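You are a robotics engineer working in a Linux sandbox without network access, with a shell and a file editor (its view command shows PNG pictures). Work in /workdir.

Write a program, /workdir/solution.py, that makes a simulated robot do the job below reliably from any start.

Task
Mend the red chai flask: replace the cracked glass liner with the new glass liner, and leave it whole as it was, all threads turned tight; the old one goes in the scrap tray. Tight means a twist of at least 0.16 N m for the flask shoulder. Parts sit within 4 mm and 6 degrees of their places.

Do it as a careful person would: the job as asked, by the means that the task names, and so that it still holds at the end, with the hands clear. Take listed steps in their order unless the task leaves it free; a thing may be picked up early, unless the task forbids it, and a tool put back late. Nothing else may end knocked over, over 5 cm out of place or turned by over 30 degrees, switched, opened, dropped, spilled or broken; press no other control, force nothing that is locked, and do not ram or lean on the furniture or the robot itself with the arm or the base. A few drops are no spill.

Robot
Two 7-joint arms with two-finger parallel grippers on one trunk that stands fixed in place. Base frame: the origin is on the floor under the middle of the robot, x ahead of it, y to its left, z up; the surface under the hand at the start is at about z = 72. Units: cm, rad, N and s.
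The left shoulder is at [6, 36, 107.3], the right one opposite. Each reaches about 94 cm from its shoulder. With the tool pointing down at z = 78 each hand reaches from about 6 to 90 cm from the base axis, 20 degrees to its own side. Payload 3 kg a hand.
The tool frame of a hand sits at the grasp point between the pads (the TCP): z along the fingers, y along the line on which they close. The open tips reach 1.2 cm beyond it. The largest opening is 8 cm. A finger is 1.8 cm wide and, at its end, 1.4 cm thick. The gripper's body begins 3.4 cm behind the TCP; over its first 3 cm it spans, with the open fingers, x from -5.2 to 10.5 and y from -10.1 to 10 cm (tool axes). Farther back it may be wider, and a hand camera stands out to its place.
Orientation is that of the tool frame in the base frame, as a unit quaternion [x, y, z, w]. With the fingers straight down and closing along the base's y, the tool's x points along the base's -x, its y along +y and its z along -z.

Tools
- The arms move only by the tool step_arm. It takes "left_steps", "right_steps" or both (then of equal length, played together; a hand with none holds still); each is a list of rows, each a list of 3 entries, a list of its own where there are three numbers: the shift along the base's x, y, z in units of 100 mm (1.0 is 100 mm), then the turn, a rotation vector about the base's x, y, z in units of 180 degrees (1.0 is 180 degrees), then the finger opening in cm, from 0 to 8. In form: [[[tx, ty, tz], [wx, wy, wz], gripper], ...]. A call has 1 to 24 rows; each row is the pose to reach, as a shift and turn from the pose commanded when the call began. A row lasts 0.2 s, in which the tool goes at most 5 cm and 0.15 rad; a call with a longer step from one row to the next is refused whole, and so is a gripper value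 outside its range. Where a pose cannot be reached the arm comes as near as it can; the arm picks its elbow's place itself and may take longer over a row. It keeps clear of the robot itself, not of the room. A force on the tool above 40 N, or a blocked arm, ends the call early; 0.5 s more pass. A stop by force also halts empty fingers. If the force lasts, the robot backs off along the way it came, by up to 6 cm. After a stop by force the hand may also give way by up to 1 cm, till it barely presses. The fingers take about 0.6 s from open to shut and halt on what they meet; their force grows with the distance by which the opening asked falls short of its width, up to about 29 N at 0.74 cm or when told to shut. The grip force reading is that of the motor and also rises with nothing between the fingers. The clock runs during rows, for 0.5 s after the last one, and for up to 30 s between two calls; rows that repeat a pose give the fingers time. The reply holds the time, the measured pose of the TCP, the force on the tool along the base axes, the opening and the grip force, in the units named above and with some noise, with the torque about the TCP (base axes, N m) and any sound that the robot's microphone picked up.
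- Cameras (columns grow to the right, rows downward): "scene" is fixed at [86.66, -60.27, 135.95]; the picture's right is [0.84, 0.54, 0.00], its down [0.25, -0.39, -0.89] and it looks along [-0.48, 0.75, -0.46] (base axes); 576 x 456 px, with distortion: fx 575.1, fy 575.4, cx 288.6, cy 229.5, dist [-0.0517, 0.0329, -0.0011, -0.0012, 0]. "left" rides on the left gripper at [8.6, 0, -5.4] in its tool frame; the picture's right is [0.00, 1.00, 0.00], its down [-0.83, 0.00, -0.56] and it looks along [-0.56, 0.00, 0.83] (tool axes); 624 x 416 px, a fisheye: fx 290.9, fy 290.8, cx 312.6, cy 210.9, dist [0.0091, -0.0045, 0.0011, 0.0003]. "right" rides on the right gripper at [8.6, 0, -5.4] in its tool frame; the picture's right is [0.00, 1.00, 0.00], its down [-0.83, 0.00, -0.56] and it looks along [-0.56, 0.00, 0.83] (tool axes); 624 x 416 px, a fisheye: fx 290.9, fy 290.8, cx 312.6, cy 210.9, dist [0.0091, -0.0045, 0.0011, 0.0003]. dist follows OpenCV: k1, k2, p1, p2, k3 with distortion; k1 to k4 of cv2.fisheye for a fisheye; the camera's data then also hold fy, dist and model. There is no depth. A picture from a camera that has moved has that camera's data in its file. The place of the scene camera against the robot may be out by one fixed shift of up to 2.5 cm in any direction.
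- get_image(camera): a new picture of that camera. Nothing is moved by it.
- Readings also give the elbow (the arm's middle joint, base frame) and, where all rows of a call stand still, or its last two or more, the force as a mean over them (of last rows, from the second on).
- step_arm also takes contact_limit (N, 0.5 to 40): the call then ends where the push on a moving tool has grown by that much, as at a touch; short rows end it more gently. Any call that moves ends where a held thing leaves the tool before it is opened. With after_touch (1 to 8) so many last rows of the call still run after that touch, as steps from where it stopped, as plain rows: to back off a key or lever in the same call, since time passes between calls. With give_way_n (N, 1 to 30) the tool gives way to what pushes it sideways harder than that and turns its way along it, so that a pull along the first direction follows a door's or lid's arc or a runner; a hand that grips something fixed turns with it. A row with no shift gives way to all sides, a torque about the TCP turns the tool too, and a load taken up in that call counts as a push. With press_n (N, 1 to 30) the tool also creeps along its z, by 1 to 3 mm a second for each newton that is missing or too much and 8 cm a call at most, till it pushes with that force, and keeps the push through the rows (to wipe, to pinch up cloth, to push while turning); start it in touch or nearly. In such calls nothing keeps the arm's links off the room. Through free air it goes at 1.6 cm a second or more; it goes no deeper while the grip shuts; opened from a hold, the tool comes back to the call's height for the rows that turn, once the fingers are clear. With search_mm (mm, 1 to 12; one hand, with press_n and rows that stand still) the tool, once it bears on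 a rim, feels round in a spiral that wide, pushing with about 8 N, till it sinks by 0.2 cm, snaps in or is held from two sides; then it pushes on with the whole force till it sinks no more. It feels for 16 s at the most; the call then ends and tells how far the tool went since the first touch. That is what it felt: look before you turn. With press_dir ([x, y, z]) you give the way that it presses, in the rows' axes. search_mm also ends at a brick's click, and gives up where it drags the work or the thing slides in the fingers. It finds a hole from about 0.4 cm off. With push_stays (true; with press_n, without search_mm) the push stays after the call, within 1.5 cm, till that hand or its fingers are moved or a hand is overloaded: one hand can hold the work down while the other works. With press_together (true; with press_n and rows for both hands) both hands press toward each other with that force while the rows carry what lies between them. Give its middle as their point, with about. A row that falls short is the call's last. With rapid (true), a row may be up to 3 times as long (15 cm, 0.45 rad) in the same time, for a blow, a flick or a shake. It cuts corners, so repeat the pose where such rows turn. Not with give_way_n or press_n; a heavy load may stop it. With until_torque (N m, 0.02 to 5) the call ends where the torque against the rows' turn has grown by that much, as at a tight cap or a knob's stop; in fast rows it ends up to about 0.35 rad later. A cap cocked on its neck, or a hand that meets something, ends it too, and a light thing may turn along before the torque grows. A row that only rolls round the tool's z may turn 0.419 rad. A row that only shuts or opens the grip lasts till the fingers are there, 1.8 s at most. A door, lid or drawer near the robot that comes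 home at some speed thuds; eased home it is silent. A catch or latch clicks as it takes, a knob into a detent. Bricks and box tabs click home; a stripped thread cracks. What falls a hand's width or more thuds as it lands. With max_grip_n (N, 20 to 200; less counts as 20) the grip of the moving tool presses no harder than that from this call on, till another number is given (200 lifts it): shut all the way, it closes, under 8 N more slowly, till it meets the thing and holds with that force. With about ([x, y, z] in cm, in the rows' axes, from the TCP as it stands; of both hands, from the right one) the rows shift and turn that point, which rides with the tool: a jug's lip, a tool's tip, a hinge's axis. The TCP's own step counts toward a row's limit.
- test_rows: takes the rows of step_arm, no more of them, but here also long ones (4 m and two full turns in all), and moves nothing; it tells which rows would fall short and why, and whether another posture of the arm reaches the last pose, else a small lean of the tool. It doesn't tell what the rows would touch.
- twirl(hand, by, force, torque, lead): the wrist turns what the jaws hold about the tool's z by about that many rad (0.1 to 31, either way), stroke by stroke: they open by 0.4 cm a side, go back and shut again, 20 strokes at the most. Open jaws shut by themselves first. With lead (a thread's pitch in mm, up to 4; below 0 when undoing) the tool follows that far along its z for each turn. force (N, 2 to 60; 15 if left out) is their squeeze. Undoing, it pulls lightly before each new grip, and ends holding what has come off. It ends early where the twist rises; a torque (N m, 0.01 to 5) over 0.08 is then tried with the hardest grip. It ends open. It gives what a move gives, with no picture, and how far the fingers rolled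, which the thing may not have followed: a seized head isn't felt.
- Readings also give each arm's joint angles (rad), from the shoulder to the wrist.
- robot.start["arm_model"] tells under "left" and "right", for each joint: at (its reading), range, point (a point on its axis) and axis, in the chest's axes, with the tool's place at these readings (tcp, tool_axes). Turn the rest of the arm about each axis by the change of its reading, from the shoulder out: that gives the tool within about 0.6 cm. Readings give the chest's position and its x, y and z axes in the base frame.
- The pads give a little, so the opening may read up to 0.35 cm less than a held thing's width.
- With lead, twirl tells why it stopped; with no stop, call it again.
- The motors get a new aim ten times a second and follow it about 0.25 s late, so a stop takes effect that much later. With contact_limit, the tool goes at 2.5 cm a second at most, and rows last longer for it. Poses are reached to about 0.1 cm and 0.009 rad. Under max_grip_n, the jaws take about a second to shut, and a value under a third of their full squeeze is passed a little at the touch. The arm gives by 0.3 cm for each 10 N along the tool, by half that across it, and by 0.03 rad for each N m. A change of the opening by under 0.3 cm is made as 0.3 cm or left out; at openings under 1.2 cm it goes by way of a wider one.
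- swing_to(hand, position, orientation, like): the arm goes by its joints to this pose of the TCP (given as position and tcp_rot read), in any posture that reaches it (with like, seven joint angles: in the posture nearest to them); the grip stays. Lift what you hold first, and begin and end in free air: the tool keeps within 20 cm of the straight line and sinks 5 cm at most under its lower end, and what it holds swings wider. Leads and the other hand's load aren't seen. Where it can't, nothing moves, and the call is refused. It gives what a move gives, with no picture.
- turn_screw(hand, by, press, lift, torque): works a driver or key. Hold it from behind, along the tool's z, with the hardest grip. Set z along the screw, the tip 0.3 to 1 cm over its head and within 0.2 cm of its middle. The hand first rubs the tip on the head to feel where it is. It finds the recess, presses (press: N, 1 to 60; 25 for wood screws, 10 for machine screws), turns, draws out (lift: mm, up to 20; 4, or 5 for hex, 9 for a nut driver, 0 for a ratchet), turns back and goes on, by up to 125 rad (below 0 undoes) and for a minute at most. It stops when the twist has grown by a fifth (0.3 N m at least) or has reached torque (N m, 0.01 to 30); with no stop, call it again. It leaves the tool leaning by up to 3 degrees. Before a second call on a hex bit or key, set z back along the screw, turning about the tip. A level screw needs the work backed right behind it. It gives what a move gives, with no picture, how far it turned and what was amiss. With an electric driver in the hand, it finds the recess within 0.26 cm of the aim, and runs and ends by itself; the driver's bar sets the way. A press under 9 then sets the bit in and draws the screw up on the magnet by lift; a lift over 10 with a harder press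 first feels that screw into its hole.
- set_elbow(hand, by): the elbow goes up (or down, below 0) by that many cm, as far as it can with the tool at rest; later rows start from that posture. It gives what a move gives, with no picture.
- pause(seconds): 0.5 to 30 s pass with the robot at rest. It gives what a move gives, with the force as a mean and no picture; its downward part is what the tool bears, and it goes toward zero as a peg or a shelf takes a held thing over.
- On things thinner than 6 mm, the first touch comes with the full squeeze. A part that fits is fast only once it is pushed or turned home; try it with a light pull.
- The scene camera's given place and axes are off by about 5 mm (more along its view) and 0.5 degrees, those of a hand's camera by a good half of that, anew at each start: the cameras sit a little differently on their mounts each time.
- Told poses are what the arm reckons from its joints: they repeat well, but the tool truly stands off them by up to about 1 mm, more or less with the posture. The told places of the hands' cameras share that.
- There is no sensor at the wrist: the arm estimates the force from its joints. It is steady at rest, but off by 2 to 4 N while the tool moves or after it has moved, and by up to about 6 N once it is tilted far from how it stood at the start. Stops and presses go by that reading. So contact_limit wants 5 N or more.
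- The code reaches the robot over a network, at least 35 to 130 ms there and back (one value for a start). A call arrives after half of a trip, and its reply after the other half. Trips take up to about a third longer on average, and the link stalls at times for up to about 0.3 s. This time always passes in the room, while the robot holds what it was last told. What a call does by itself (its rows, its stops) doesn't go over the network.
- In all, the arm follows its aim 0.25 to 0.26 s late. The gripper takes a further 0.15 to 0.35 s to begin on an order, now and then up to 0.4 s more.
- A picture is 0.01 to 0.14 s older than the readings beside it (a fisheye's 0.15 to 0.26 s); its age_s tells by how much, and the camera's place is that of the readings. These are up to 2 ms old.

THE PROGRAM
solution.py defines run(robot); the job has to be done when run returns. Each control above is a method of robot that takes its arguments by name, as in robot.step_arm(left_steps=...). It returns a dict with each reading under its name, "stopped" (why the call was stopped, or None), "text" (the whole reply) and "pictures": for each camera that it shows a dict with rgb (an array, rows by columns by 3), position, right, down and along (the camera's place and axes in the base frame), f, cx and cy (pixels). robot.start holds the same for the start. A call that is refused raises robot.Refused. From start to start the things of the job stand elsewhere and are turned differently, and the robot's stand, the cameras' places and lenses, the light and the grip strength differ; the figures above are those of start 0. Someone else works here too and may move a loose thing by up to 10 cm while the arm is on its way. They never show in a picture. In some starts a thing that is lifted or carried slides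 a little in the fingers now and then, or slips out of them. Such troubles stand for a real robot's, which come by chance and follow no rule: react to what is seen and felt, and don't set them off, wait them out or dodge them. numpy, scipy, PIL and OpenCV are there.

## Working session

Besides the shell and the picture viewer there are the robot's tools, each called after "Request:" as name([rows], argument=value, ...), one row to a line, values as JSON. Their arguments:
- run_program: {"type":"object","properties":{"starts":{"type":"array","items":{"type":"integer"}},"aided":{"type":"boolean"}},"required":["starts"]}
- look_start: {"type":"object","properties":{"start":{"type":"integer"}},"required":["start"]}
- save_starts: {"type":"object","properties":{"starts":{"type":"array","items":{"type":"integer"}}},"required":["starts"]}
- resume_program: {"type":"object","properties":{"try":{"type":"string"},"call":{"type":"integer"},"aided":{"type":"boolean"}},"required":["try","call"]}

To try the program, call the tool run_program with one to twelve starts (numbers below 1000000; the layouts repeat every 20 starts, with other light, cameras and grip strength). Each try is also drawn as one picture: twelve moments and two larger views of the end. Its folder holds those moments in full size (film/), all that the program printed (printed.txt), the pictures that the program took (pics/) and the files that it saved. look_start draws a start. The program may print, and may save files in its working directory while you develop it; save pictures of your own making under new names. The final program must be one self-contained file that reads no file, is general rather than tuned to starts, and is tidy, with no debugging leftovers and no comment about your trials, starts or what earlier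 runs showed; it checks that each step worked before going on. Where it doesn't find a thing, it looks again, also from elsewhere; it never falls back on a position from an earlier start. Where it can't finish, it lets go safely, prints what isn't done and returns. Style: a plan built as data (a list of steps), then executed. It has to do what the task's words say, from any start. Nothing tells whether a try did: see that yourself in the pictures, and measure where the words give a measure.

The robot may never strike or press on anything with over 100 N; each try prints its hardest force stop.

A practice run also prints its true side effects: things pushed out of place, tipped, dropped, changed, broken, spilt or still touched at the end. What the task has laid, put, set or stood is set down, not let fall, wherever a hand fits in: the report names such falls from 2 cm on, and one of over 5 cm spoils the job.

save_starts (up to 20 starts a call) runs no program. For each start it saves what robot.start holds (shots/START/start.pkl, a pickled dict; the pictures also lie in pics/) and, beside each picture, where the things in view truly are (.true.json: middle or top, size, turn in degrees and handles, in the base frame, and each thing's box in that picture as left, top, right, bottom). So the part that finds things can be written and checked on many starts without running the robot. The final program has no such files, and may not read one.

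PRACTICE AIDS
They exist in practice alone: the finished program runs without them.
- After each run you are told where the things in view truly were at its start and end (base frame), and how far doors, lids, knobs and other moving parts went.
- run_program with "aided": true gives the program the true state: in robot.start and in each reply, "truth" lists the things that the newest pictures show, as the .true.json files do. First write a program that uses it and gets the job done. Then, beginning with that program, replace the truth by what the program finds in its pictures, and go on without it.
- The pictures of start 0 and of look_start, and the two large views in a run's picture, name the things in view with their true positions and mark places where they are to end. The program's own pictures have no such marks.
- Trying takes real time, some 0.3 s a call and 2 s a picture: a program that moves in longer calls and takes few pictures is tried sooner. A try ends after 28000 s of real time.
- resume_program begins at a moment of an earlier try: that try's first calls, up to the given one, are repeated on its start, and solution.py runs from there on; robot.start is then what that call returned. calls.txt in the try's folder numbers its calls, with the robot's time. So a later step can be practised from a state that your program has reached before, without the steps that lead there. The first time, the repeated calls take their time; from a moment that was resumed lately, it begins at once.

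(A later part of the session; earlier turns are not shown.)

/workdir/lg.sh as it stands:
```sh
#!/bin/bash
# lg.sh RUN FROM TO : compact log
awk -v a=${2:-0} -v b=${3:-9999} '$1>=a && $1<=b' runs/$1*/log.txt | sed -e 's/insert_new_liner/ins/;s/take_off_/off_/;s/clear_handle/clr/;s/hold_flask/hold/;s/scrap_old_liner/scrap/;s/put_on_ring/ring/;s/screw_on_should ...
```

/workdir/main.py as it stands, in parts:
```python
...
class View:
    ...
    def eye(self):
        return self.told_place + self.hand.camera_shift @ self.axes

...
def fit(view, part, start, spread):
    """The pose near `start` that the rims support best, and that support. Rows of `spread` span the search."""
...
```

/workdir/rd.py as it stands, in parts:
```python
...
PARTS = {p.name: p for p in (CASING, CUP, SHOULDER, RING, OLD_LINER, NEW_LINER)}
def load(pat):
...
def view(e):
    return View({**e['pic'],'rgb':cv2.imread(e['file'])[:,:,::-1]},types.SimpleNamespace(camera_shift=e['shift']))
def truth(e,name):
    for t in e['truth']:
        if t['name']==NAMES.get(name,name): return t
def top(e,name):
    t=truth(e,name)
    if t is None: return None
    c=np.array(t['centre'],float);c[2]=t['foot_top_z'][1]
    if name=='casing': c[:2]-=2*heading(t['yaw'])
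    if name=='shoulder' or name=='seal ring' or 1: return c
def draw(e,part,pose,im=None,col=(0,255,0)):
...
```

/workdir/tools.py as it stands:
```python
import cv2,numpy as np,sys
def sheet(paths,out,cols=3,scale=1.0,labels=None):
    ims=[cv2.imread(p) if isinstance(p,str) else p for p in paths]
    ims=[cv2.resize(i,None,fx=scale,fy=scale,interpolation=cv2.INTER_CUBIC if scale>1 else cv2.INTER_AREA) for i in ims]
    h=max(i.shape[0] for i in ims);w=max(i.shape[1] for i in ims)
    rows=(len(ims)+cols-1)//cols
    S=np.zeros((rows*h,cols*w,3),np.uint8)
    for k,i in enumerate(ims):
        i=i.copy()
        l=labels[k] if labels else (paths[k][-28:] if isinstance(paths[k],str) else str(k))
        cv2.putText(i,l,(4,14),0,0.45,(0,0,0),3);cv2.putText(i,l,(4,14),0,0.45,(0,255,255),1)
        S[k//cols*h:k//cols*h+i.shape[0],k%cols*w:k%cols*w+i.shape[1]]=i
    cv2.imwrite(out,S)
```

```bash
cd /workdir && sed -n 315,512p main.py
```

```text
    """The underside of the hand and its load at these places: pairs of points and height over the grasp point."""
    def patch(low, high):
        return grid(low, high, 1.0).reshape(-1, 3)[:, :2]

    def disc(radius):
        points = patch((-radius, -radius), (radius, radius))
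        return np.vstack([points[apart(points, (0, 0)) < radius], [radius * heading(a) for a in range(0, 360, 20)]])

    def placed(offsets):
        return places[:, None] + np.einsum("nk,kim->mni", offsets, [heading(yaws), heading(yaws + 90)])

    back = hand.shoulder - places
    wrists = places + 9 * back / np.linalg.norm(back, axis=1, keepdims=True)
    outline = [(placed(patch((-10.5, -10), (5.5, 10))), 3.4), (placed(patch((-1, -6.5), (1, 6.5))), -1.2),
               (wrists[:, None] + disc(6), 14.0)]
    if load:
        outline.append((places[:, None] + disc(load.radius), load.grip_depth - load.height))
    return outline


def lowest_pass(heights, outline, gap):
    """The lowest height of the grasp point at which the outline keeps `gap` sideways from all that stands there."""
    tops = np.where(heights > 0, heights + 1.0, -10).astype(np.float32)
    tops = grow(tops, gap / CELL)
    return TABLE + np.max([at_cells(tops, points).max(1) - level for points, level in outline], axis=0)


def elbow_room(heights, outline, z):
    """The widest gap, up to 4 cm, that the outline keeps from everything with the grasp point at height z."""
    return sum(0.5 * (lowest_pass(heights, outline, gap) <= z) for gap in np.arange(0.5, 4.1, 0.5))


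# ---------------------------------------------------------------- the hands

def attitude(yaw, pitch):
    """The fingers point `pitch` below level; when they point down at yaw 0, the camera is on the robot's side."""
    out, (c, s) = heading(yaw), heading(pitch)
    x, z = np.array([*(-out * s), c]), np.array([*(-out * c), -s])
    return Rotation.from_matrix(np.column_stack([x, np.cross(z, x), z]))


class Hand:
    def __init__(self, robot, readings, side):
        self.robot, self.readings, self.side = robot, readings, side
        self.sign = 1 if side == "left" else -1
        self.shoulder = np.array([6.0, 36.0 * self.sign])
        self.yaws = self.sign * np.arange(-180.0, 46.0, 15.0)
        self.opening = OPEN
        self.camera_shift = np.zeros(3)
        self.load = None

    @property
    def position(self):
        return np.array(self.readings[f"{self.side}_position"], float)

    @property
    def rotation(self):
        return Rotation.from_quat(self.readings[f"{self.side}_tcp_rot"])

    @property
    def width(self):
        return self.readings[f"{self.side}_gripper_width"]

    @property
    def pose(self):
        x, y, z = self.rotation.as_matrix().T
        joints = np.degrees(self.readings[f"{self.side}_joint angles"])
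        wound = self.sign * (joints[6] - joints[0] - joints[2])
        yaw = wound + (np.degrees(np.arctan2(-y[0], y[1])) - wound + 180) % 360 - 180
        return np.array([*self.position, yaw, np.degrees(np.arctan2(-z[2], x[2]))])

    def call(self, control, **arguments):
        """Use a control and return why it stopped early, or an empty string."""
        reply = getattr(self.robot, control)(**arguments)
        self.readings.update(reply)
        stopped = reply["stopped"] or ""
        if self.load and "left the tool" in stopped:
            raise Dropped(f"the {self.load.name} slipped out of the fingers")
        return stopped

    def follow(self, path, step=3.5, touch=None):
        """Go through the poses of `path`, by at most `step` a row. False if a touch of `touch` N or a block ended it."""
        path = np.vstack([self.pose, path])
        legs = np.diff(path, axis=0)
        marks = np.r_[0, np.cumsum(np.maximum(np.linalg.norm(legs[:, :3], axis=1) / step,
                                              np.linalg.norm(legs[:, 3:], axis=1) / 7.0) + 1e-6)]
        paces = np.ones(int(marks[-1]) + 2)
        paces[[0, -1]] = 0.5
        poses = np.column_stack([np.interp(np.cumsum(paces) / paces.sum() * marks[-1], marks, c) for c in path.T])
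        for first in range(0, len(poses), 24):
            rows = [[list((pose[:3] - self.position) / 10),
                     list((attitude(*pose[3:]) * self.rotation.inv()).as_rotvec() / np.pi), self.opening]
                    for pose in poses[first:first + 24]]
            if self.call("step_arm", **{f"{self.side}_steps": rows}, **({"contact_limit": touch} if touch else {})):
                return False
        return True

    def move(self, pose, step=3.5, touch=None):
        return self.follow([np.r_[pose, self.pose[len(pose):]]], step, touch)

    def move_z(self, z, step=3.5, touch=None):
        return self.move([*self.position[:2], z], step, touch)

    def settle(self, place):
        """Correct the hand's place until it is right to a fraction of a millimetre."""
        for _ in range(6):
            if apart(self.position, place) < 0.035 and abs(self.position[2] - place[2]) < 0.1:
                return
            self.move(place)

    def travel(self, place, yaw):
        """Take the empty hand, pointing down, over everything to a place."""
        goal, start = np.array([*place, yaw, 90.0]), self.pose
        path = [goal]
        if apart(start, goal) > 2 or abs(start[3] - yaw) > 10:
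            path = [np.r_[end[:2], max(end[2], TRAVEL_Z), end[3:]] for end in (start, goal)] + path
        for pose in path:
            if np.abs((pose - self.pose) / [1, 1, 1, 10, 10]).max() > 0.25 and not self.follow([pose]):
                break
        if np.linalg.norm(self.position - place) > 1:
            raise Failure(f"the {self.side} hand cannot get to {np.round(place, 1)}")

    def rest(self):
        self.travel([44, 36 * self.sign, 108], 0)

    def grip(self, *openings):
        self.opening = openings[-1]
        self.call("step_arm", **{f"{self.side}_steps": [[[0, 0, 0], [0, 0, 0], w] for w in (*openings, self.opening)]})

    def release(self):
        self.load = None
        if self.width < OPEN - 0.3:
            self.grip(OPEN)

    def twirl(self, **arguments):
        self.opening = OPEN
        return self.call("twirl", hand=self.side, **arguments)

    def look(self):
        return View(self.robot.get_image(camera=self.side)["pictures"][self.side], self)


# ---------------------------------------------------------------- the job

class Job:
    def __init__(self, robot):
        readings = dict(robot.start)
        self.left, self.right = Hand(robot, readings, "left"), Hand(robot, readings, "right")
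        self.stack = [CASING, OLD_LINER, RING, SHOULDER, CUP]       # what is in the flask, from the bottom up
        self.loose = {}                                             # the places of the other parts
        self.axis = self.handle = self.tray = self.table = self.clutter = None
        self.held = False

    # What stands where.

    def place_of(self, part):
        return self.loose[part] if part in self.loose else np.r_[self.axis, TABLE + part.seat]

    def handle_cells(self, start, end, width):
        return box_cells(self.axis + (start + end) / 2 * heading(self.handle), self.handle, (end - start, width))

    def corridor(self):
        """The cells that the right hand needs to hold the handle."""
        return self.handle_cells(0, 10, 9) | self.handle_cells(9.5, 41, 21)

    def heights(self, without=None):
        """The height of what stands on each cell of the table."""
        layers = [12.0 * self.clutter, TRAY_RIM * box_cells(*self.tray, TRAY_SIZE), 12.0 * self.handle_cells(0, 8, 2),
                  19.0 * self.held * self.handle_cells(10, 41, 21)]
        for part in [*self.stack, *self.loose]:
            if part is not without:
                place = self.place_of(part)
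                layers.append((place[2] + part.knob - TABLE) * (apart(CELLS, place) < part.radius + 0.3))
        return np.max(layers, axis=0)

    def yaw_at(self, hand, part, place):
        """The turn of the hand that leaves it the most room at this place."""
        if self.held and apart(place, self.axis) < 2:
            return self.handle + 90
        places = np.tile(place[:2], (len(hand.yaws), 1))
        heights = self.heights(without=part) * (apart(CELLS, place) > 4.2)
        room = elbow_room(heights, hand_outline(hand, places, hand.yaws, None), place[2] - part.grip_depth)
        return hand.yaws[np.argmax(np.minimum(room, 3) - abs(hand.yaws) / 200)]

    def parking(self, hand, part, aside=0):
        """A free place on the table for the part, at least `aside` from the flask toward the hand's own side."""
        heights = np.maximum(self.heights(without=part), 18.0 * (apart(CELLS, self.tray[0]) < OLD_LINER.radius))
        free = self.table & (heights == 0) & ~self.corridor()
        space = cv2.distanceTransform(free.astype(np.uint8), cv2.DIST_L2, 5) * CELL - part.radius
        reach = apart(CELLS, hand.shoulder)
        fits = (space > 1) & (reach > 30) & (reach < 76) & (hand.sign * (CELLS[..., 1] - self.axis[1]) > aside)
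        spots = CELLS[::3, ::3][fits[::3, ::3]]
        if not len(spots):
            raise Failure(f"there is no room on the table for the {part.name}")
        places, yaws = np.repeat(spots, len(hand.yaws), axis=0), np.tile(hand.yaws, len(spots))
        room = elbow_room(heights, hand_outline(hand, places[:, :2], yaws, None), TABLE + part.height - part.grip_depth)
        merit = (np.minimum(room, 3) + np.minimum(at_cells(space, places), 4) / 2
                 - apart(places, hand.position) / 30 - abs(yaws) / 200)
```

```bash
cd /workdir && ./lg.sh 020 0 300 190 | head -330 | cut -c1-170 | sed -n 1,175p
```

```text
 0 0.0 ===== find the flask, the new liner and the scrap tray
 1 2.0 survey l [35.99 22.03 110.05] w 8.0 0.1 F [-2 1 0] 
 3 5.7 survey l [52.00 25.04 109.94] w 8.0 0.1 F [-1 1 -0] 
 5 9.2 survey l [44.00 35.93 108.00] w 8.0 0.1 F [2 1 -2] 
 6 10.8 survey r [35.93 -22.02 109.94] w 8.0 0.1 F [-0 -2 1] 
 8 14.4 survey r [52.05 -24.96 110.05] w 8.0 0.0 F [-1 0 2] 
 10 17.9 survey r [44.00 -36.00 107.96] w 8.0 0.0 F [2 -0 1] 
 11 21.1 survey/calibrate r [53.99 0.57 103.00] w 8.0 0.0 F [-1 -2 -1] 
 12 21.1 locate cup [54.41 2.76 94.70] err [-0.09 -0.24 0.00] sup 0.71
 13 25.0 survey/calibrate r [54.45 2.61 103.04] w 8.0 0.0 F [1 -2 0] 
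 14 25.0 locate cup [54.75 2.86 94.70] err [0.25 -0.14 0.00] sup 0.73
 15 28.8 survey/calibrate r [54.71 2.93 102.93] w 8.0 0.1 F [1 -0 2] 
 16 28.8 locate cup [54.61 3.20 94.70] err [0.11 0.20 0.00] sup 0.91
 17 34.0 survey r [43.95 -36.01 108.05] w 8.0 0.0 F [2 -1 1] 
 18 36.8 survey/calibrate l [54.54 2.96 102.99] w 8.0 0.1 F [1 1 -1] 
 19 36.8 locate cup [54.46 2.99 94.70] err [-0.04 -0.01 0.00] sup 0.75
 20 40.6 survey/calibrate l [54.45 3.06 103.02] w 8.0 0.0 F [0 -2 -1] 
 21 40.6 locate cup [54.57 2.85 94.70] err [0.07 -0.15 0.00] sup 0.83
 22 44.4 survey/calibrate l [54.56 2.80 103.00] w 8.0 0.0 F [0 1 -3] 
 23 44.4 locate cup [54.47 2.79 94.70] err [-0.03 -0.21 0.00] sup 0.86
 24 49.8 survey l [43.96 36.03 108.03] w 8.0 0.1 F [1 0 -2] 
 24 49.8 ===== clear the way to the handle
 25 58.3 clr/sight r [59.24 -19.76 98.50] w 8.0 0.0 F [-1 -0 1] 
 26 59.3 clr/sight r [59.13 -19.82 97.55] w 8.0 0.2 F [-0 0 2] 
 27 59.3 locate new liner [59.11 -19.68 89.20] err [-0.09 -0.08 0.00] sup 0.58
 28 59.3 locate new liner [59.17 -19.68 89.20] err [-0.03 -0.08 0.00] sup 0.62
 29 61.5 clr/grasp r [59.14 -19.68 92.19] w 8.0 0.0 F [1 -1 -0] 
 31 63.9 clr/grasp r [59.19 -19.72 88.94] w 8.0 0.1 F [0 0 0] L9 
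 32 65.3 clr/grasp r [59.19 -19.73 88.53] w 8.0 0.1 F [0 0 2] L7 
 33 67.3 clr/grasp r [59.15 -19.72 88.42] w 3.69 39.3 F [0 0 2] 
 34 71.2 clr/put/carry r [59.22 -19.73 101.46] w 3.69 38.7 F [1 -1 -3] 
 35 74.8 clr/put/carry r [51.99 -45.99 101.39] w 3.69 39.3 F [1 -2 -0] 
 36 74.8 T new glass liner [59.2, -19.6, 80.6] -> [52.0, -46.0, 93.6] yaw -50.0 tilt 0
 37 80.3 clr/put/lower r [51.92 -45.98 89.63] w 3.69 39.0 F [1 0 -1] L10 
 38 81.1 clr/put/lower r [52.08 -45.99 89.42] w 3.69 39.5 F [1 -1 0] L10 
 39 85.0 clr/put/lower r [52.01 -46.01 88.44] w 3.69 38.9 F [1 -1 1] L7 STOP r16 touch
 40 86.5 clr/put r [52.01 -46.02 88.44] w 8.0 0.1 F [1 -1 0] 
 41 88.0 clr/put/sight r [51.93 -45.96 97.53] w 8.0 0.0 F [-0 -2 0] 
 42 88.0 T new glass liner [52.0, -46.0, 93.6] -> [52.0, -46.0, 80.6] yaw -50.0 tilt 0
 42 88.0 locate new liner [51.90 -46.03 89.20] err [-0.10 -0.03 0.00] sup 0.54
 42 88.0 ===== hold the flask by its handle
 43 89.3 hold/sight r [51.94 -46.02 98.44] w 8.0 0.0 F [0 0 -0] 
 44 93.1 hold/sight r [54.49 2.93 102.95] w 8.0 0.1 F [-0 -1 -0] 
 45 93.1 locate cup [54.48 2.93 94.70] err [-0.02 -0.07 0.00] sup 0.77
 46 94.5 hold r [54.49 2.92 103.08] w 8.0 0.1 F [0 -1 -0] 
 47 99.5 hold r [54.25 -10.05 99.02] w 4.0 0.1 F [0 2 -1] 
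 48 108.0 hold r [54.25 -8.55 79.23] w 4.0 0.0 F [-2 1 0] L12 
 49 111.0 hold/sight l [54.45 2.89 102.98] w 8.0 0.1 F [-1 3 -2] 
 50 111.0 locate cup [54.50 2.89 94.70] err [-0.00 -0.11 0.00] sup 0.86
 51 114.1 hold r [54.37 -3.97 79.30] w 4.0 0.2 F [-1 1 -0] L10 
 52 115.7 hold r [54.44 -3.92 79.30] w 1.12 38.9 F [-1 1 -0] 
 53 115.7 locate cup [54.47 2.90 94.70] err [-0.03 -0.10 0.00] sup 0.82
 53 115.7 ===== take the cup off
 54 115.7 locate cup [54.47 2.90 94.70] err [-0.03 -0.10 0.00] sup 0.83
 55 117.6 off_cup/grasp l [54.51 2.90 97.61] w 8.0 0.1 F [-0 1 -0] 
 57 120.6 off_cup/grasp l [54.53 2.89 92.97] w 8.0 0.1 F [2 0 -0] L9 
 58 122.2 off_cup/grasp l [54.43 2.85 92.29] w 8.0 0.1 F [1 1 -1] L7 
 59 124.9 off_cup/grasp l [54.44 2.90 92.30] w 6.17 38.9 F [1 2 -2] 
 60 127.5 off_cup l [54.46 2.89 94.31] w 6.17 39.4 F [0 1 -1] ['heard: pop']
 61 129.5 off_cup/put/carry l [54.41 2.90 98.43] w 6.2 39.0 F [0 -1 -1] 
 62 131.7 off_cup/put/carry l [41.54 6.50 98.40] w 6.2 38.8 F [2 1 -0] 
 63 131.7 T red flask cup [54.5, 3.0, 91.8] -> [41.5, 6.5, 97.9] yaw -91.0 tilt 0
 64 137.2 off_cup/put/lower l [41.46 6.45 86.63] w 6.2 40.1 F [1 1 -1] L10 
 65 142.1 off_cup/put/lower l [41.54 6.59 76.56] w 6.2 38.9 F [1 0 -0] L10 
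 66 145.7 off_cup/put/lower l [41.53 6.42 75.50] w 6.2 39.0 F [-0 -0 -1] L7 STOP r15 touch
 67 147.1 off_cup/put l [41.47 6.51 75.51] w 8.0 0.0 F [-0 -1 -2] 
 68 148.8 off_cup/put/sight l [41.50 6.52 86.21] w 8.0 0.0 F [0 0 -2] 
 69 148.8 T red flask cup [41.5, 6.5, 97.9] -> [41.5, 6.5, 74.9] yaw -91.0 tilt 0
 69 148.8 locate cup [41.47 6.45 77.90] err [-0.03 -0.05 -0.00] sup 0.88
 69 148.8 ===== unscrew the shoulder
 70 150.7 off_shoulder/grasp/sight l [41.50 6.49 98.52] w 8.0 0.0 F [1 0 -2] 
 71 152.3 off_shoulder/grasp/sight l [54.51 2.93 100.24] w 8.0 0.0 F [-0 0 -1] 
 72 152.3 locate shoulder [54.46 2.80 92.00] err [-0.04 -0.10 0.00] sup 0.77
 73 153.9 off_shoulder/grasp l [54.37 2.73 96.91] w 8.0 0.1 F [1 2 1] 
 75 157.2 off_shoulder/grasp l [54.53 2.84 91.49] w 8.0 0.0 F [-1 2 0] L9 
 76 158.6 off_shoulder/grasp l [54.47 2.80 90.95] w 8.0 0.1 F [-0 1 -1] L7 
 77 161.1 off_shoulder/grasp l [54.46 2.84 90.94] w 5.49 39.1 F [-0 2 -1] 
 78 222.1 off_shoulder l twirl [54.33 2.87 92.17] w 5.49 23.0 F [0 0 -3] {'by': -16, 'force': 25, 'lead': -4} STOP it has come off its thread and is still held ['fingers 
 79 223.6 off_shoulder l [54.35 2.88 92.23] w 5.49 39.1 F [0 0 -3] 
 80 226.2 off_shoulder l [54.31 2.88 93.42] w 5.49 38.9 F [0 0 -4] L10 
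 81 228.2 off_shoulder/put/carry l [54.28 2.88 97.47] w 5.49 38.7 F [0 2 -2] 
 82 233.6 off_shoulder/put/carry l [74.85 17.51 97.53] w 5.49 38.6 F [0 -0 -2] 
 83 235.6 off_shoulder/put/carry l [80.52 21.44 97.50] w 5.49 39.0 F [-1 -0 -3] 
 84 235.6 T flask stopper [54.5, 3.0, 92.3] -> [80.6, 21.5, 98.9] yaw 118.0 tilt 0
 84 235.6 T flask shoulder [54.5, 3.0, 88.3] -> [80.6, 21.5, 94.9] yaw 119.0 tilt 0
 85 241.2 off_shoulder/put/lower l [80.51 21.48 85.89] w 5.49 38.2 F [1 0 -2] L10 
 86 244.6 off_shoulder/put/lower l [80.55 21.51 79.39] w 5.49 38.3 F [0 2 -1] L10 
 87 248.5 off_shoulder/put/lower l [80.51 21.45 78.31] w 5.49 38.7 F [0 2 1] L7 STOP r16 touch
 88 249.9 off_shoulder/put l [80.51 21.45 78.31] w 7.97 0.1 F [0 3 1] 
 89 251.3 off_shoulder/put/sight l [80.46 21.56 87.76] w 7.97 0.0 F [1 1 -4] 
 90 251.3 T flask stopper [80.6, 21.5, 98.9] -> [80.5, 21.5, 79.6] yaw 118.0 tilt 0
 90 251.3 T flask shoulder [80.6, 21.5, 94.9] -> [80.5, 21.5, 75.7] yaw 118.0 tilt 0
 90 251.3 locate shoulder [80.62 21.40 79.40] err [0.12 -0.10 -0.00] sup 0.98
 90 251.3 ===== take the seal ring off
 91 253.3 off_ring/grasp/sight l [80.47 21.56 98.45] w 7.97 0.1 F [1 1 -3] 
 92 258.5 off_ring/grasp/sight l [54.42 2.76 98.44] w 7.97 0.0 F [2 2 -1] 
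 93 258.5 locate seal ring [54.34 2.95 90.20] err [-0.06 -0.05 0.00] sup 0.81
 94 260.2 off_ring/grasp l [54.34 2.98 93.26] w 7.97 0.2 F [0 1 2] 
 96 262.2 off_ring/grasp l [54.32 2.92 90.97] w 7.97 0.1 F [0 -0 -1] L9 
 97 263.8 off_ring/grasp l [54.36 2.97 90.26] w 7.97 0.0 F [1 0 -2] L7 
 98 266.5 off_ring/grasp l [54.36 2.98 90.29] w 4.43 37.3 F [1 0 -2] 
 99 267.8 off_ring/put/carry l [54.33 2.95 92.24] w 4.43 36.9 F [1 0 -3] 
100 269.9 off_ring/put/carry l [41.56 6.51 92.31] w 4.43 36.6 F [0 -0 -1] 
101 269.9 T seal ring [54.4, 3.0, 89.5] -> [41.6, 6.5, 91.5] yaw -90.0 tilt 0
102 275.6 off_ring/put/lower l [41.43 6.48 80.59] w 4.43 36.7 F [1 1 0] L10 
103 276.4 off_ring/put/lower l [41.51 6.34 80.40] w 4.43 36.6 F [1 1 -0] L10 
104 280.0 off_ring/put/lower l [41.48 6.47 79.34] w 4.43 36.1 F [-1 1 -1] L7 STOP r15 touch
105 281.0 off_ring/put l [41.47 6.46 79.45] w 4.43 36.9 F [-1 2 -2] 
106 282.4 off_ring/put l [41.47 6.47 79.45] w 8.0 0.0 F [-0 1 -2] 
107 283.8 off_ring/put/sight l [41.41 6.41 87.56] w 8.0 0.0 F [1 2 -2] 
108 283.8 T seal ring [41.6, 6.5, 91.5] -> [41.5, 6.5, 78.6] yaw -90.0 tilt 0
108 283.8 locate seal ring [41.37 6.39 79.20] err [-0.13 -0.11 -0.00] sup 0.89
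108 283.8 ===== put the cracked liner in the scrap tray
109 285.7 scrap l [41.46 6.41 98.46] w 8.0 0.0 F [0 2 -2] 
110 287.7 scrap l [56.27 18.95 98.46] w 8.0 0.0 F [-1 1 -3] 
112 290.4 scrap/grasp/sight l [54.27 2.93 98.56] w 8.0 0.0 F [1 2 -2] 
113 291.4 scrap/grasp/sight l [54.35 2.99 98.12] w 8.0 0.0 F [-0 0 -1] 
114 291.4 locate cracked liner [54.37 2.96 89.80] err [-0.03 -0.14 -0.00] sup 0.86
115 293.1 scrap/grasp l [54.33 2.93 92.69] w 8.0 0.0 F [0 2 -2] 
117 295.6 scrap/grasp l [54.41 2.97 89.67] w 8.0 0.0 F [0 0 -0] L9 
118 297.1 scrap/grasp l [54.32 2.93 88.99] w 8.0 0.0 F [2 2 -2] L7 
119 299.1 scrap/grasp l [54.36 2.95 89.02] w 3.69 38.9 F [1 0 -2] 
120 303.0 scrap/put/carry l [54.35 2.98 103.34] w 3.69 39.3 F [0 1 -4] 
121 305.6 scrap/put/carry l [56.44 18.87 103.39] w 3.69 39.3 F [-0 2 -3] 
122 305.6 T cracked glass liner [54.4, 3.1, 81.2] -> [56.4, 18.9, 95.6] yaw -90.0 tilt 0
123 311.1 scrap/put/lower l [56.42 18.89 92.06] w 3.69 39.4 F [0 1 -2] L10 
124 312.8 scrap/put/lower l [56.37 18.88 89.74] w 3.69 39.4 F [1 -0 -1] L10 
125 316.4 scrap/put/lower l [56.43 18.86 88.83] w 3.69 39.1 F [1 -0 1] L7 STOP r15 touch
126 318.0 scrap/put l [56.38 18.90 88.80] w 7.97 0.2 F [1 -0 0] 
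127 319.4 scrap/put/sight l [56.36 18.90 97.91] w 7.97 0.1 F [1 2 -1] 
128 319.4 T cracked glass liner [56.4, 18.9, 95.6] -> [56.2, 19.0, 81.0] yaw -90.0 tilt 0
128 319.4 locate cracked liner [56.22 18.86 89.60] err [0.02 -0.14 0.00] sup 0.89
128 319.4 ===== let go of the handle
129 320.7 let_go l [56.48 18.93 98.54] w 7.97 0.1 F [1 1 -2] 
130 322.9 let_go l [43.95 36.00 107.92] w 7.97 0.0 F [-1 -1 -2] 
131 324.3 let_go r [54.37 -3.96 79.31] w 4.03 0.1 F [0 1 0] 
132 325.9 let_go r [54.25 -8.99 79.31] w 4.03 0.0 F [-0 2 0] 
133 331.4 let_go r [54.32 -8.91 102.74] w 4.03 0.1 F [0 0 2] 
134 332.7 let_go r [54.26 -9.03 103.04] w 4.03 0.0 F [1 0 0] 
134 332.7 ===== put the new liner in
135 335.8 ins/sight r [54.34 3.01 98.46] w 4.03 0.1 F [2 -2 1] 
136 337.0 ins/sight r [54.35 2.95 94.29] w 4.03 0.1 F [1 -1 1] 
137 337.0 locate casing [54.44 2.86 86.00] err [0.01 -0.04 0.00] sup 0.70
138 338.6 ins/grasp r [54.37 2.93 94.30] w 8.0 0.1 F [1 -1 1] 
139 339.9 ins/grasp/sight r [54.38 2.91 98.51] w 8.0 0.1 F [1 0 -0] 
140 343.7 ins/grasp/sight r [51.87 -46.00 98.49] w 8.0 0.1 F [2 -0 1] 
141 344.7 ins/grasp/sight r [51.91 -46.01 97.52] w 8.0 0.0 F [2 -2 2] 
142 344.7 locate new liner [51.94 -46.01 89.20] err [-0.06 -0.01 0.00] sup 0.59
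143 346.4 ins/grasp r [51.92 -46.03 92.19] w 8.0 0.0 F [0 -2 2] 
145 348.9 ins/grasp r [51.98 -45.97 88.97] w 8.0 0.1 F [1 -2 2] L9 
146 350.3 ins/grasp r [51.99 -46.03 88.44] w 8.0 0.1 F [0 -2 2] L7 
147 352.5 ins/grasp r [51.97 -46.04 88.44] w 3.69 38.9 F [1 -2 2] 
148 355.9 ins/carry r [51.91 -46.01 101.40] w 3.69 39.5 F [1 -1 -2] 
149 360.5 ins/carry r [54.46 -8.23 101.30] w 3.69 38.8 F [0 -3 0] 
150 361.9 ins r [54.46 -8.17 103.61] w 3.69 39.2 F [2 -2 -1] 
151 361.9 T new glass liner [52.0, -46.0, 80.6] -> [54.5, -8.1, 95.7] yaw -51.0 tilt 0
151 361.9 locate casing [54.42 2.99 86.00] err [-0.02 0.09 0.00] sup 0.63
152 363.2 ins/put/carry r [54.45 -8.15 103.60] w 3.69 38.9 F [2 -2 -1] 
153 365.2 ins/put/carry r [54.43 2.80 103.55] w 3.69 38.9 F [1 -3 1] 
154 365.2 T new glass liner [54.5, -8.1, 95.7] -> [54.4, 2.9, 95.7] yaw -50.0 tilt 0
155 370.8 ins/put/lower r [54.49 2.93 92.26] w 3.69 39.1 F [-0 -2 1] L10 
156 372.4 ins/put/lower r [54.43 2.85 89.93] w 3.69 38.8 F [0 -1 1] L10 
157 376.1 ins/put/lower r [54.46 2.84 89.02] w 3.69 38.6 F [0 -0 1] L7 STOP r15 touch
158 377.5 ins/put r [54.46 2.84 89.03] w 8.0 0.1 F [0 -0 1] 
159 378.9 ins/put/sight r [54.40 2.79 98.14] w 8.0 0.1 F [1 -1 0] 
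160 378.9 T new glass liner [54.4, 2.9, 95.7] -> [54.5, 2.9, 81.2] yaw -50.0 tilt 0
160 378.9 locate new liner [54.40 2.93 89.80] err [-0.10 0.03 -0.00] sup 0.68
160 378.9 ===== hold the flask again
161 378.9 locate new liner [54.40 2.90 89.80] err [-0.10 0.00 -0.00] sup 0.69
162 380.8 hold r [54.39 2.82 102.95] w 8.0 0.0 F [2 -2 1] 
163 386.1 hold r [54.24 -10.09 98.99] w 4.0 0.1 F [-2 1 0] 
164 394.6 hold r [54.14 -8.56 79.29] w 4.0 0.0 F [-1 1 0] L12 
165 397.6 hold/sight l [54.40 2.92 98.48] w 7.97 0.1 F [0 1 -0] 
166 398.6 hold/sight l [54.35 2.88 98.08] w 7.97 0.0 F [-0 1 1] 
167 398.6 locate new liner [54.43 2.89 89.80] err [-0.07 -0.01 -0.00] sup 0.80
```

```bash
cd /workdir && ./lg.sh 020 168 300 260; cat runs/020_start34/printed.txt | head -30; ls runs/020_start34; cat shots/0/pics/*scene.true.json 2>/dev/null | head -c 3000; ls shots
```

```text
168 401.8 hold r [54.34 -3.89 79.29] w 4.0 0.1 F [-2 1 -1] L10 
169 403.4 hold r [54.33 -3.89 79.30] w 1.12 38.7 F [-2 1 -0] 
170 403.4 locate new liner [54.42 2.89 89.80] err [-0.08 -0.01 -0.00] sup 0.79
170 403.4 ===== put the seal ring back
171 403.4 locate new liner [54.42 2.89 89.80] err [-0.08 -0.01 0.00] sup 0.78
172 404.9 ring/grasp/sight l [54.36 2.88 98.48] w 7.97 0.1 F [1 1 -2] 
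173 406.5 ring/grasp/sight l [41.38 6.40 98.51] w 7.97 0.1 F [1 -1 -3] 
174 408.1 ring/grasp/sight l [41.38 6.35 87.50] w 7.97 0.2 F [0 2 -0] 
175 408.1 locate seal ring [41.41 6.43 79.20] err [-0.09 -0.07 -0.00] sup 0.86
176 409.9 ring/grasp l [41.40 6.42 82.21] w 7.97 0.1 F [1 2 0] 
178 411.9 ring/grasp l [41.45 6.47 80.02] w 7.97 0.0 F [-1 0 -0] L9 
179 413.5 ring/grasp l [41.40 6.41 79.28] w 7.97 0.2 F [1 1 -1] L7 
180 416.1 ring/grasp l [41.40 6.40 79.29] w 2.57 7.2 F [1 1 -1] 
181 419.6 ring/carry l [41.36 6.41 92.24] w 2.57 7.5 F [2 0 -4] 
182 421.8 ring/carry l [54.45 2.88 92.25] w 2.57 6.7 F [-2 1 -2] 
183 421.8 T seal ring [41.5, 6.5, 78.6] -> [54.5, 2.9, 91.5] yaw -91.0 tilt 0
184 423.0 ring/lower l [54.44 2.88 92.25] w 2.57 7.3 F [-2 1 -2] L10 
185 426.9 ring/lower l [54.42 2.91 91.18] w 2.57 8.1 F [0 1 -0] L7 STOP r16 touch
186 427.9 ring l [54.34 2.84 91.34] w 2.57 7.4 F [0 2 -2] 
187 428.9 ring l [54.43 2.91 91.32] w 2.57 7.6 F [0 2 -2] 
188 428.9 T seal ring [54.5, 2.9, 91.5] -> [54.5, 2.9, 90.6] yaw -91.0 tilt 0
189 430.7 ring l [54.43 2.91 91.32] w 8.0 0.0 F [0 2 -2] 
190 432.1 ring l [54.42 2.93 98.50] w 8.0 0.1 F [1 1 -4] 
191 432.1 T seal ring [54.5, 2.9, 90.6] -> [54.6, 2.8, 89.6] yaw -88.0 tilt 0
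191 432.1 locate seal ring [54.42 2.81 90.20] err [-0.18 0.01 -0.00] sup 0.71
191 432.1 ===== screw the shoulder on tight
192 433.6 screw/sight l [54.38 2.87 94.26] w 8.0 0.0 F [0 0 -1] 
193 433.6 locate casing [54.41 2.86 86.00] err [-0.02 -0.04 0.00] sup 0.49
194 435.1 screw/grasp/sight l [54.40 2.89 98.52] w 8.0 0.1 F [1 2 -3] 
195 440.3 screw/grasp/sight l [80.59 21.43 98.44] w 8.0 0.0 F [-1 0 -3] 
196 441.9 screw/grasp/sight l [80.72 21.42 87.74] w 8.0 0.0 F [2 -0 -0] 
197 441.9 locate shoulder [80.58 21.45 79.40] err [0.08 -0.05 -0.00] sup 1.03
198 443.5 screw/grasp l [80.48 21.40 84.35] w 8.0 0.0 F [1 -1 -0] 
200 446.7 screw/grasp l [80.63 21.52 78.91] w 8.0 0.0 F [-1 1 0] L9 
201 448.3 screw/grasp l [80.58 21.37 78.27] w 8.0 0.0 F [-1 2 -0] L7 
202 450.3 screw/grasp l [80.58 21.36 78.28] w 5.49 38.9 F [-2 2 -0] 
203 455.1 screw/carry l [80.56 21.44 97.54] w 5.49 39.2 F [0 2 -2] 
204 460.4 screw/carry l [54.40 2.81 97.50] w 5.49 39.3 F [2 1 -2] 
205 460.4 T flask stopper [80.5, 21.5, 79.6] -> [54.5, 2.8, 98.8] yaw -93.0 tilt 0
205 460.4 T flask shoulder [80.5, 21.5, 75.7] -> [54.5, 2.8, 94.9] yaw -93.0 tilt 0
206 463.3 screw/lower l [54.50 2.86 92.66] w 5.49 39.1 F [0 1 -1] L10 
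207 467.0 screw/lower l [54.43 2.85 91.69] w 5.49 38.6 F [-0 0 0] L7 STOP r15 touch
208 516.6 screw l twirl [54.35 2.83 91.03] w 6.97 0.0 F [0 2 -2] {'by': 20, 'force': 20, 'lead': 4, 'torque': 0.28} STOP the twist at the wrist rose to the torque asked for ['fingers rolled: 12.217', 'strokes: 6']
209 529.4 screw l twirl [54.42 2.84 91.00] w 6.94 0.1 F [-0 2 -2] {'by': 8, 'force': 20, 'lead': 4, 'torque': 0.28} STOP the twist at the wrist rose to the torque asked for ['fingers rolled: 0.017', 'strokes: 2']
210 530.8 screw l [54.42 2.84 91.00] w 8.0 0.0 F [-0 2 -2] 
211 532.2 screw/sight l [54.40 2.82 98.51] w 8.0 0.1 F [2 0 -3] 
212 536.8 screw/sight l [54.45 2.93 100.29] w 8.0 0.0 F [1 2 -3] 
213 536.8 T flask stopper [54.5, 2.8, 98.8] -> [54.5, 2.8, 92.3] yaw -95.0 tilt 0
213 536.8 T flask shoulder [54.5, 2.8, 94.9] -> [54.5, 2.8, 88.3] yaw -94.0 tilt 0
213 536.8 locate shoulder [54.46 2.74 92.00] err [-0.04 -0.06 0.00] sup 0.80
213 536.8 ===== push the cup on
214 538.7 cup/grasp/sight l [41.50 6.45 98.46] w 8.0 0.1 F [0 2 -1] 
215 540.3 cup/grasp/sight l [41.40 6.46 86.22] w 8.0 0.0 F [0 0 -1] 
216 540.3 locate cup [41.50 6.41 77.90] err [-0.10 -0.09 -0.00] sup 0.88
217 542.0 cup/grasp l [41.48 6.42 80.89] w 8.0 0.1 F [2 0 0] 
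219 545.0 cup/grasp l [41.58 6.37 76.14] w 8.0 0.0 F [-0 1 1] L9 
220 546.6 cup/grasp l [41.47 6.37 75.51] w 8.0 0.1 F [1 1 0] L7 
221 548.6 cup/grasp l [41.46 6.37 75.51] w 6.2 39.3 F [1 1 0] 
222 554.0 cup/carry l [41.44 6.41 98.43] w 6.2 38.9 F [-0 1 -4] 
223 556.4 cup/carry l [54.55 2.71 98.32] w 6.2 39.2 F [0 -1 -1] 
224 556.4 T red flask cup [41.5, 6.5, 74.9] -> [54.6, 2.8, 97.8] yaw -92.0 tilt 0
225 559.3 cup l [54.39 2.74 93.87] w 6.2 38.9 F [0 0 -0] L10 
226 564.7 cup l [54.57 2.72 92.32] w 6.2 39.2 F [-6 4 22] L30 ['heard: snap']
227 565.9 cup l [54.56 2.74 92.31] w 6.2 38.8 F [-0 2 -1] L30 STOP r1 the force on the tool passed its limit at 46 N (the readings 
228 565.9 T red flask cup [54.6, 2.8, 97.8] -> [54.6, 2.7, 91.8] yaw -92.0 tilt 0
229 567.4 cup l [54.64 2.68 92.23] w 8.0 0.0 F [1 2 -2] 
230 569.2 cup/sight l [54.41 2.74 103.10] w 8.0 0.0 F [2 2 -4] 
231 569.2 locate cup [54.58 2.69 94.70] err [-0.02 -0.11 0.00] sup 0.81
231 569.2 ===== let go of the flask
232 572.5 let_go l [44.02 36.02 107.97] w 8.0 0.1 F [-0 0 -3] 
233 573.9 let_go r [54.34 -3.95 79.28] w 4.03 0.0 F [-0 1 1] 
234 575.5 let_go r [54.34 -8.95 79.23] w 4.03 0.1 F [-1 2 2] 
235 580.9 let_go r [54.21 -8.91 102.74] w 4.03 0.1 F [4 -1 1] 
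236 582.3 let_go r [54.28 -8.95 103.05] w 4.03 0.0 F [2 -1 1] 
236 582.3 ===== take the hands away
237 585.1 finish r [44.00 -36.06 107.97] w 4.03 0.0 F [2 -1 1] 
237 585.1 real time 865 cpu 19
The flask is mended.
calls.txt
film
film.png
log.txt
pics
pics.pkl
printed.txt
solution.py
states.pkl
{"time_s": 0.0, "things": [{"name": "new glass liner", "centre": [49.0, -12.8, 80.6], "size": [5.8, 5.5, 17.2], "yaw": -1.0, "tilt": 0, "foot_top_z": [72.0, 89.2], "box": [217, 316, 263, 435]}, {"name": "flask shoulder", "centre": [59.5, 3.0, 88.3], "size": [7.5, 7.3, 7.4], "yaw": -90.0, "tilt": 0, "foot_top_z": [84.6, 92.0], "box": [337, 289, 391, 334]}, {"name": "red flask cup", "centre": [59.5, 3.0, 91.8], "size": [6.2, 6.2, 5.9], "yaw": -90.0, "tilt": 0, "foot_top_z": [88.8, 94.7], "box": [344, 247, 392, 306]}, {"name": "scrap", "top": [64.1, 17.0, 72.4], "size": [10.4, 19.4], "yaw": -94.0}, {"name": "flask casing", "centre": [59.5, 1.0, 79.0], "size": [11.2, 7.2, 14.0], "yaw": -90.0, "tilt": 0, "foot_top_z": [72.0, 86.0], "box": [335, 322, 388, 400]}, {"name": "scrap tray", "centre": [64.1, 17.0, 73.7], "size": [11.0, 20.0, 3.5], "yaw": -94.0, "tilt": 0, "foot_top_z": [72.0, 75.5], "box": [385, 296, 490, 375]}]}0
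1
10
11
12
13
14
15
16
17
18
19
2
3
4
5
6
7
8
9
```

View /workdir/start0/pics/000_scene.png

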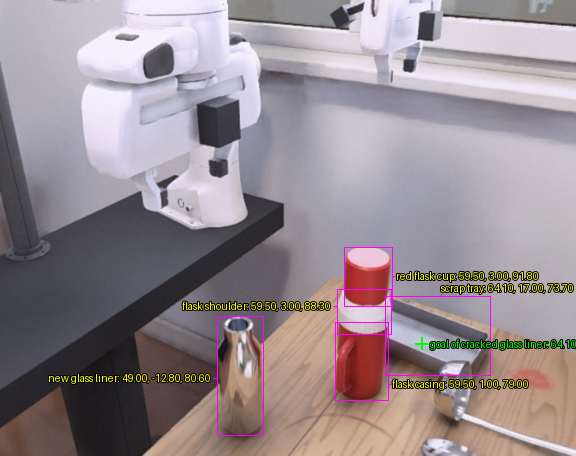

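```bash
cd /workdir && cat > t10.py <<'E'
from rd import *
from tools import sheet
import sys
P=[e for e in load(sys.argv[1]) if e.get('load')]
ims=[];lab=[]
for e in P:
    part=PARTS[e['load']];v=view(e)
    exp=np.array(e['pos'])+[0,0,part.grip_depth]
    pose,s=fit(v,part,exp,np.diag([0.2,0.2,0.3,0.03,0.03]))
    p3,s3=fit(v,part,exp,np.eye(5)[:3]*[[0.2],[0.2],[0.3]])
    t=top(e,part.name);tt=truth(e,part.name)
    print(e['run'],e['n'],part.name,'5dof',np.round(pose[:3]-exp,2),np.round(np.degrees(pose[3:]),1),'%.2f'%s,'3dof',np.round(p3[:3]-exp,2),'%.2f'%s3,'true',None if t is None else np.round(t-exp,2),tt and tt['tilt'])
    ims.append(draw(e,part,p3));lab.append(f"{e['n']} {part.name}")
sheet(ims[:12],'tmp/a.png',3,0.8,lab)
e=load('020')[-1]
for t in e['truth']: print(t)
E
python3 t10.py 020; tail -5 runs/020_start34/calls.txt | cut -c1-300
```

```text
020_start34 36 new liner 5dof [ 0.22  0.06 -0.03] [-0.6  0.6] 0.71 3dof [ 0.19  0.06 -0.02] 0.68 true [ 0.01 -0.01  0.01] 0
020_start34 63 cup 5dof [0.07 0.   0.06] [0.5 0.1] 0.65 3dof [ 0.04 -0.01  0.07] 0.61 true [-0.04  0.   -0.  ] 0
020_start34 84 shoulder 5dof [ 0.08 -0.03  0.05] [1.1 0.8] 0.65 3dof [ 0.14 -0.    0.06] 0.57 true [0.08 0.06 0.1 ] 0
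020_start34 101 seal ring 5dof [-0.13 -0.04  0.18] [-0.5 -0.7] 0.67 3dof [-0.17 -0.05  0.21] 0.64 true [ 0.04 -0.01  0.04] 0
020_start34 122 cracked liner 5dof [ 0.17 -0.05  0.02] [ 0.1 -0.2] 0.99 3dof [ 0.18 -0.05  0.01] 0.98 true [-0.04  0.03  0.01] 0
020_start34 151 new liner 5dof [ 0.23  0.03 -0.04] [-0.1 -0.2] 0.75 3dof [ 0.22  0.03 -0.04] 0.75 true [ 0.04  0.07 -0.01] 0
020_start34 154 new liner 5dof [ 0.24  0.07 -0.03] [-0.5  0.1] 0.74 3dof [ 0.22  0.07 -0.03] 0.73 true [-0.03  0.1  -0.05] 0
020_start34 183 seal ring 5dof [ 0.24  0.09 -0.81] [-0.7 -2.6] 0.33 3dof [ 0.29 -0.   -0.86] 0.30 true [0.05 0.02 0.1 ] 0
020_start34 188 seal ring 5dof [0.   0.04 0.38] [-8.4 -1.5] 0.33 3dof [-0.16  0.01  0.6 ] 0.24 true [ 0.07 -0.01  0.03] 0
020_start34 205 shoulder 5dof [ 0.12 -0.01  0.03] [-0.8  0.1] 0.61 3dof [ 0.08 -0.02  0.03] 0.58 true [ 0.1  -0.01  0.  ] 0
020_start34 224 cup 5dof [0.1  0.01 0.08] [ 0.6 -0. ] 0.66 3dof [0.07 0.   0.09] 0.58 true [0.05 0.09 0.08] 0
020_start34 228 cup 5dof [ 0.11 -0.06  0.09] [0.8 0.1] 0.61 3dof [ 0.04 -0.07  0.13] 0.55 true [ 0.04 -0.04  0.09] 0
{'name': 'new glass liner', 'centre': [54.6, 2.9, 81.2], 'size': [5.8, 5.5, 17.2], 'yaw': -54.0, 'tilt': 0, 'foot_top_z': [72.6, 89.8]}
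{'name': 'seal ring', 'centre': [54.7, 2.8, 89.6], 'size': [4.5, 4.3, 1.3], 'yaw': -91.0, 'tilt': 0, 'foot_top_z': [88.9, 90.2]}
{'name': 'flask shoulder', 'centre': [54.6, 2.8, 88.3], 'size': [7.5, 7.3, 7.4], 'yaw': -95.0, 'tilt': 0, 'foot_top_z': [84.6, 92.0]}
{'name': 'red flask cup', 'centre': [54.6, 2.8, 91.8], 'size': [6.2, 6.2, 5.9], 'yaw': -92.0, 'tilt': 0, 'foot_top_z': [88.8, 94.7]}
{'name': 'cracked glass liner', 'centre': [56.2, 19.0, 81.0], 'size': [5.8, 5.5, 17.2], 'yaw': -90.0, 'tilt': 0, 'foot_top_z': [72.4, 89.6]}
{'name': 'scrap', 'top': [56.5, 19.2, 72.4], 'size': [10.4, 19.4], 'yaw': -80.0}
{'name': 'flask casing', 'centre': [54.5, 0.8, 79.0], 'size': [11.2, 7.2, 14.0], 'yaw': -92.0, 'tilt': 0, 'foot_top_z': [72.0, 86.0]}
{'name': 'ladle', 'centre': [81.0, 5.0, 76.4], 'size': [30.9, 8.2, 8.7], 'yaw': 180.0, 'tilt': 0, 'foot_top_z': [72.0, 80.7], 'handles': [[86.6, 4.8, 73.7]]}
{'name': 'serving spoon', 'centre': [81.0, -5.0, 73.1], 'size': [26.8, 5.7, 2.1], 'yaw': 180.0, 'tilt': 0, 'foot_top_z': [72.0, 74.2], 'handles': [[84.7, -5.0, 73.0]]}
{'name': 'scrap tray', 'centre': [56.5, 19.2, 73.7], 'size': [11.0, 20.0, 3.5], 'yaw': -80.0, 'tilt': 0, 'foot_top_z': [72.0, 75.5]}
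{'name': 'kitchen scale tare button', 'centre': [68.9, -26.0, 73.9], 'handles': [[68.9, -26.0, 74.1]], 'moves': 'slides', 'axis': [0.0, 0.0, -1.0], 'now': -0.0, 'shut_open': [0.0, 0.2]}
{'name': 'kitchen scale', 'centre': [77.5, -20.5, 72.9], 'size': [17.0, 22.0, 1.8], 'yaw': -90.0, 'tilt': 0, 'foot_top_z': [72.0, 73.8]}
{'name': 'groundnut bowl', 'centre': [72.5, -40.0, 75.4], 'size': [15.0, 14.8, 6.8], 'yaw': 180.0, 'tilt': 0, 'foot_top_z': [72.0, 78.8]}
{'name': 'pestle', 'centre': [92.5, -22.0, 73.9], 'size': [15.1, 3.9, 3.9], 'yaw': -85.0, 'tilt': 0, 'foot_top_z': [72.0, 75.9], 'handles': [[92.3, -19.1, 73.6]]}
233 573.9 s step_arm
234 575.5 s step_arm
235 580.9 s step_arm
236 582.3 s step_arm
237 585.1 s step_arm
```

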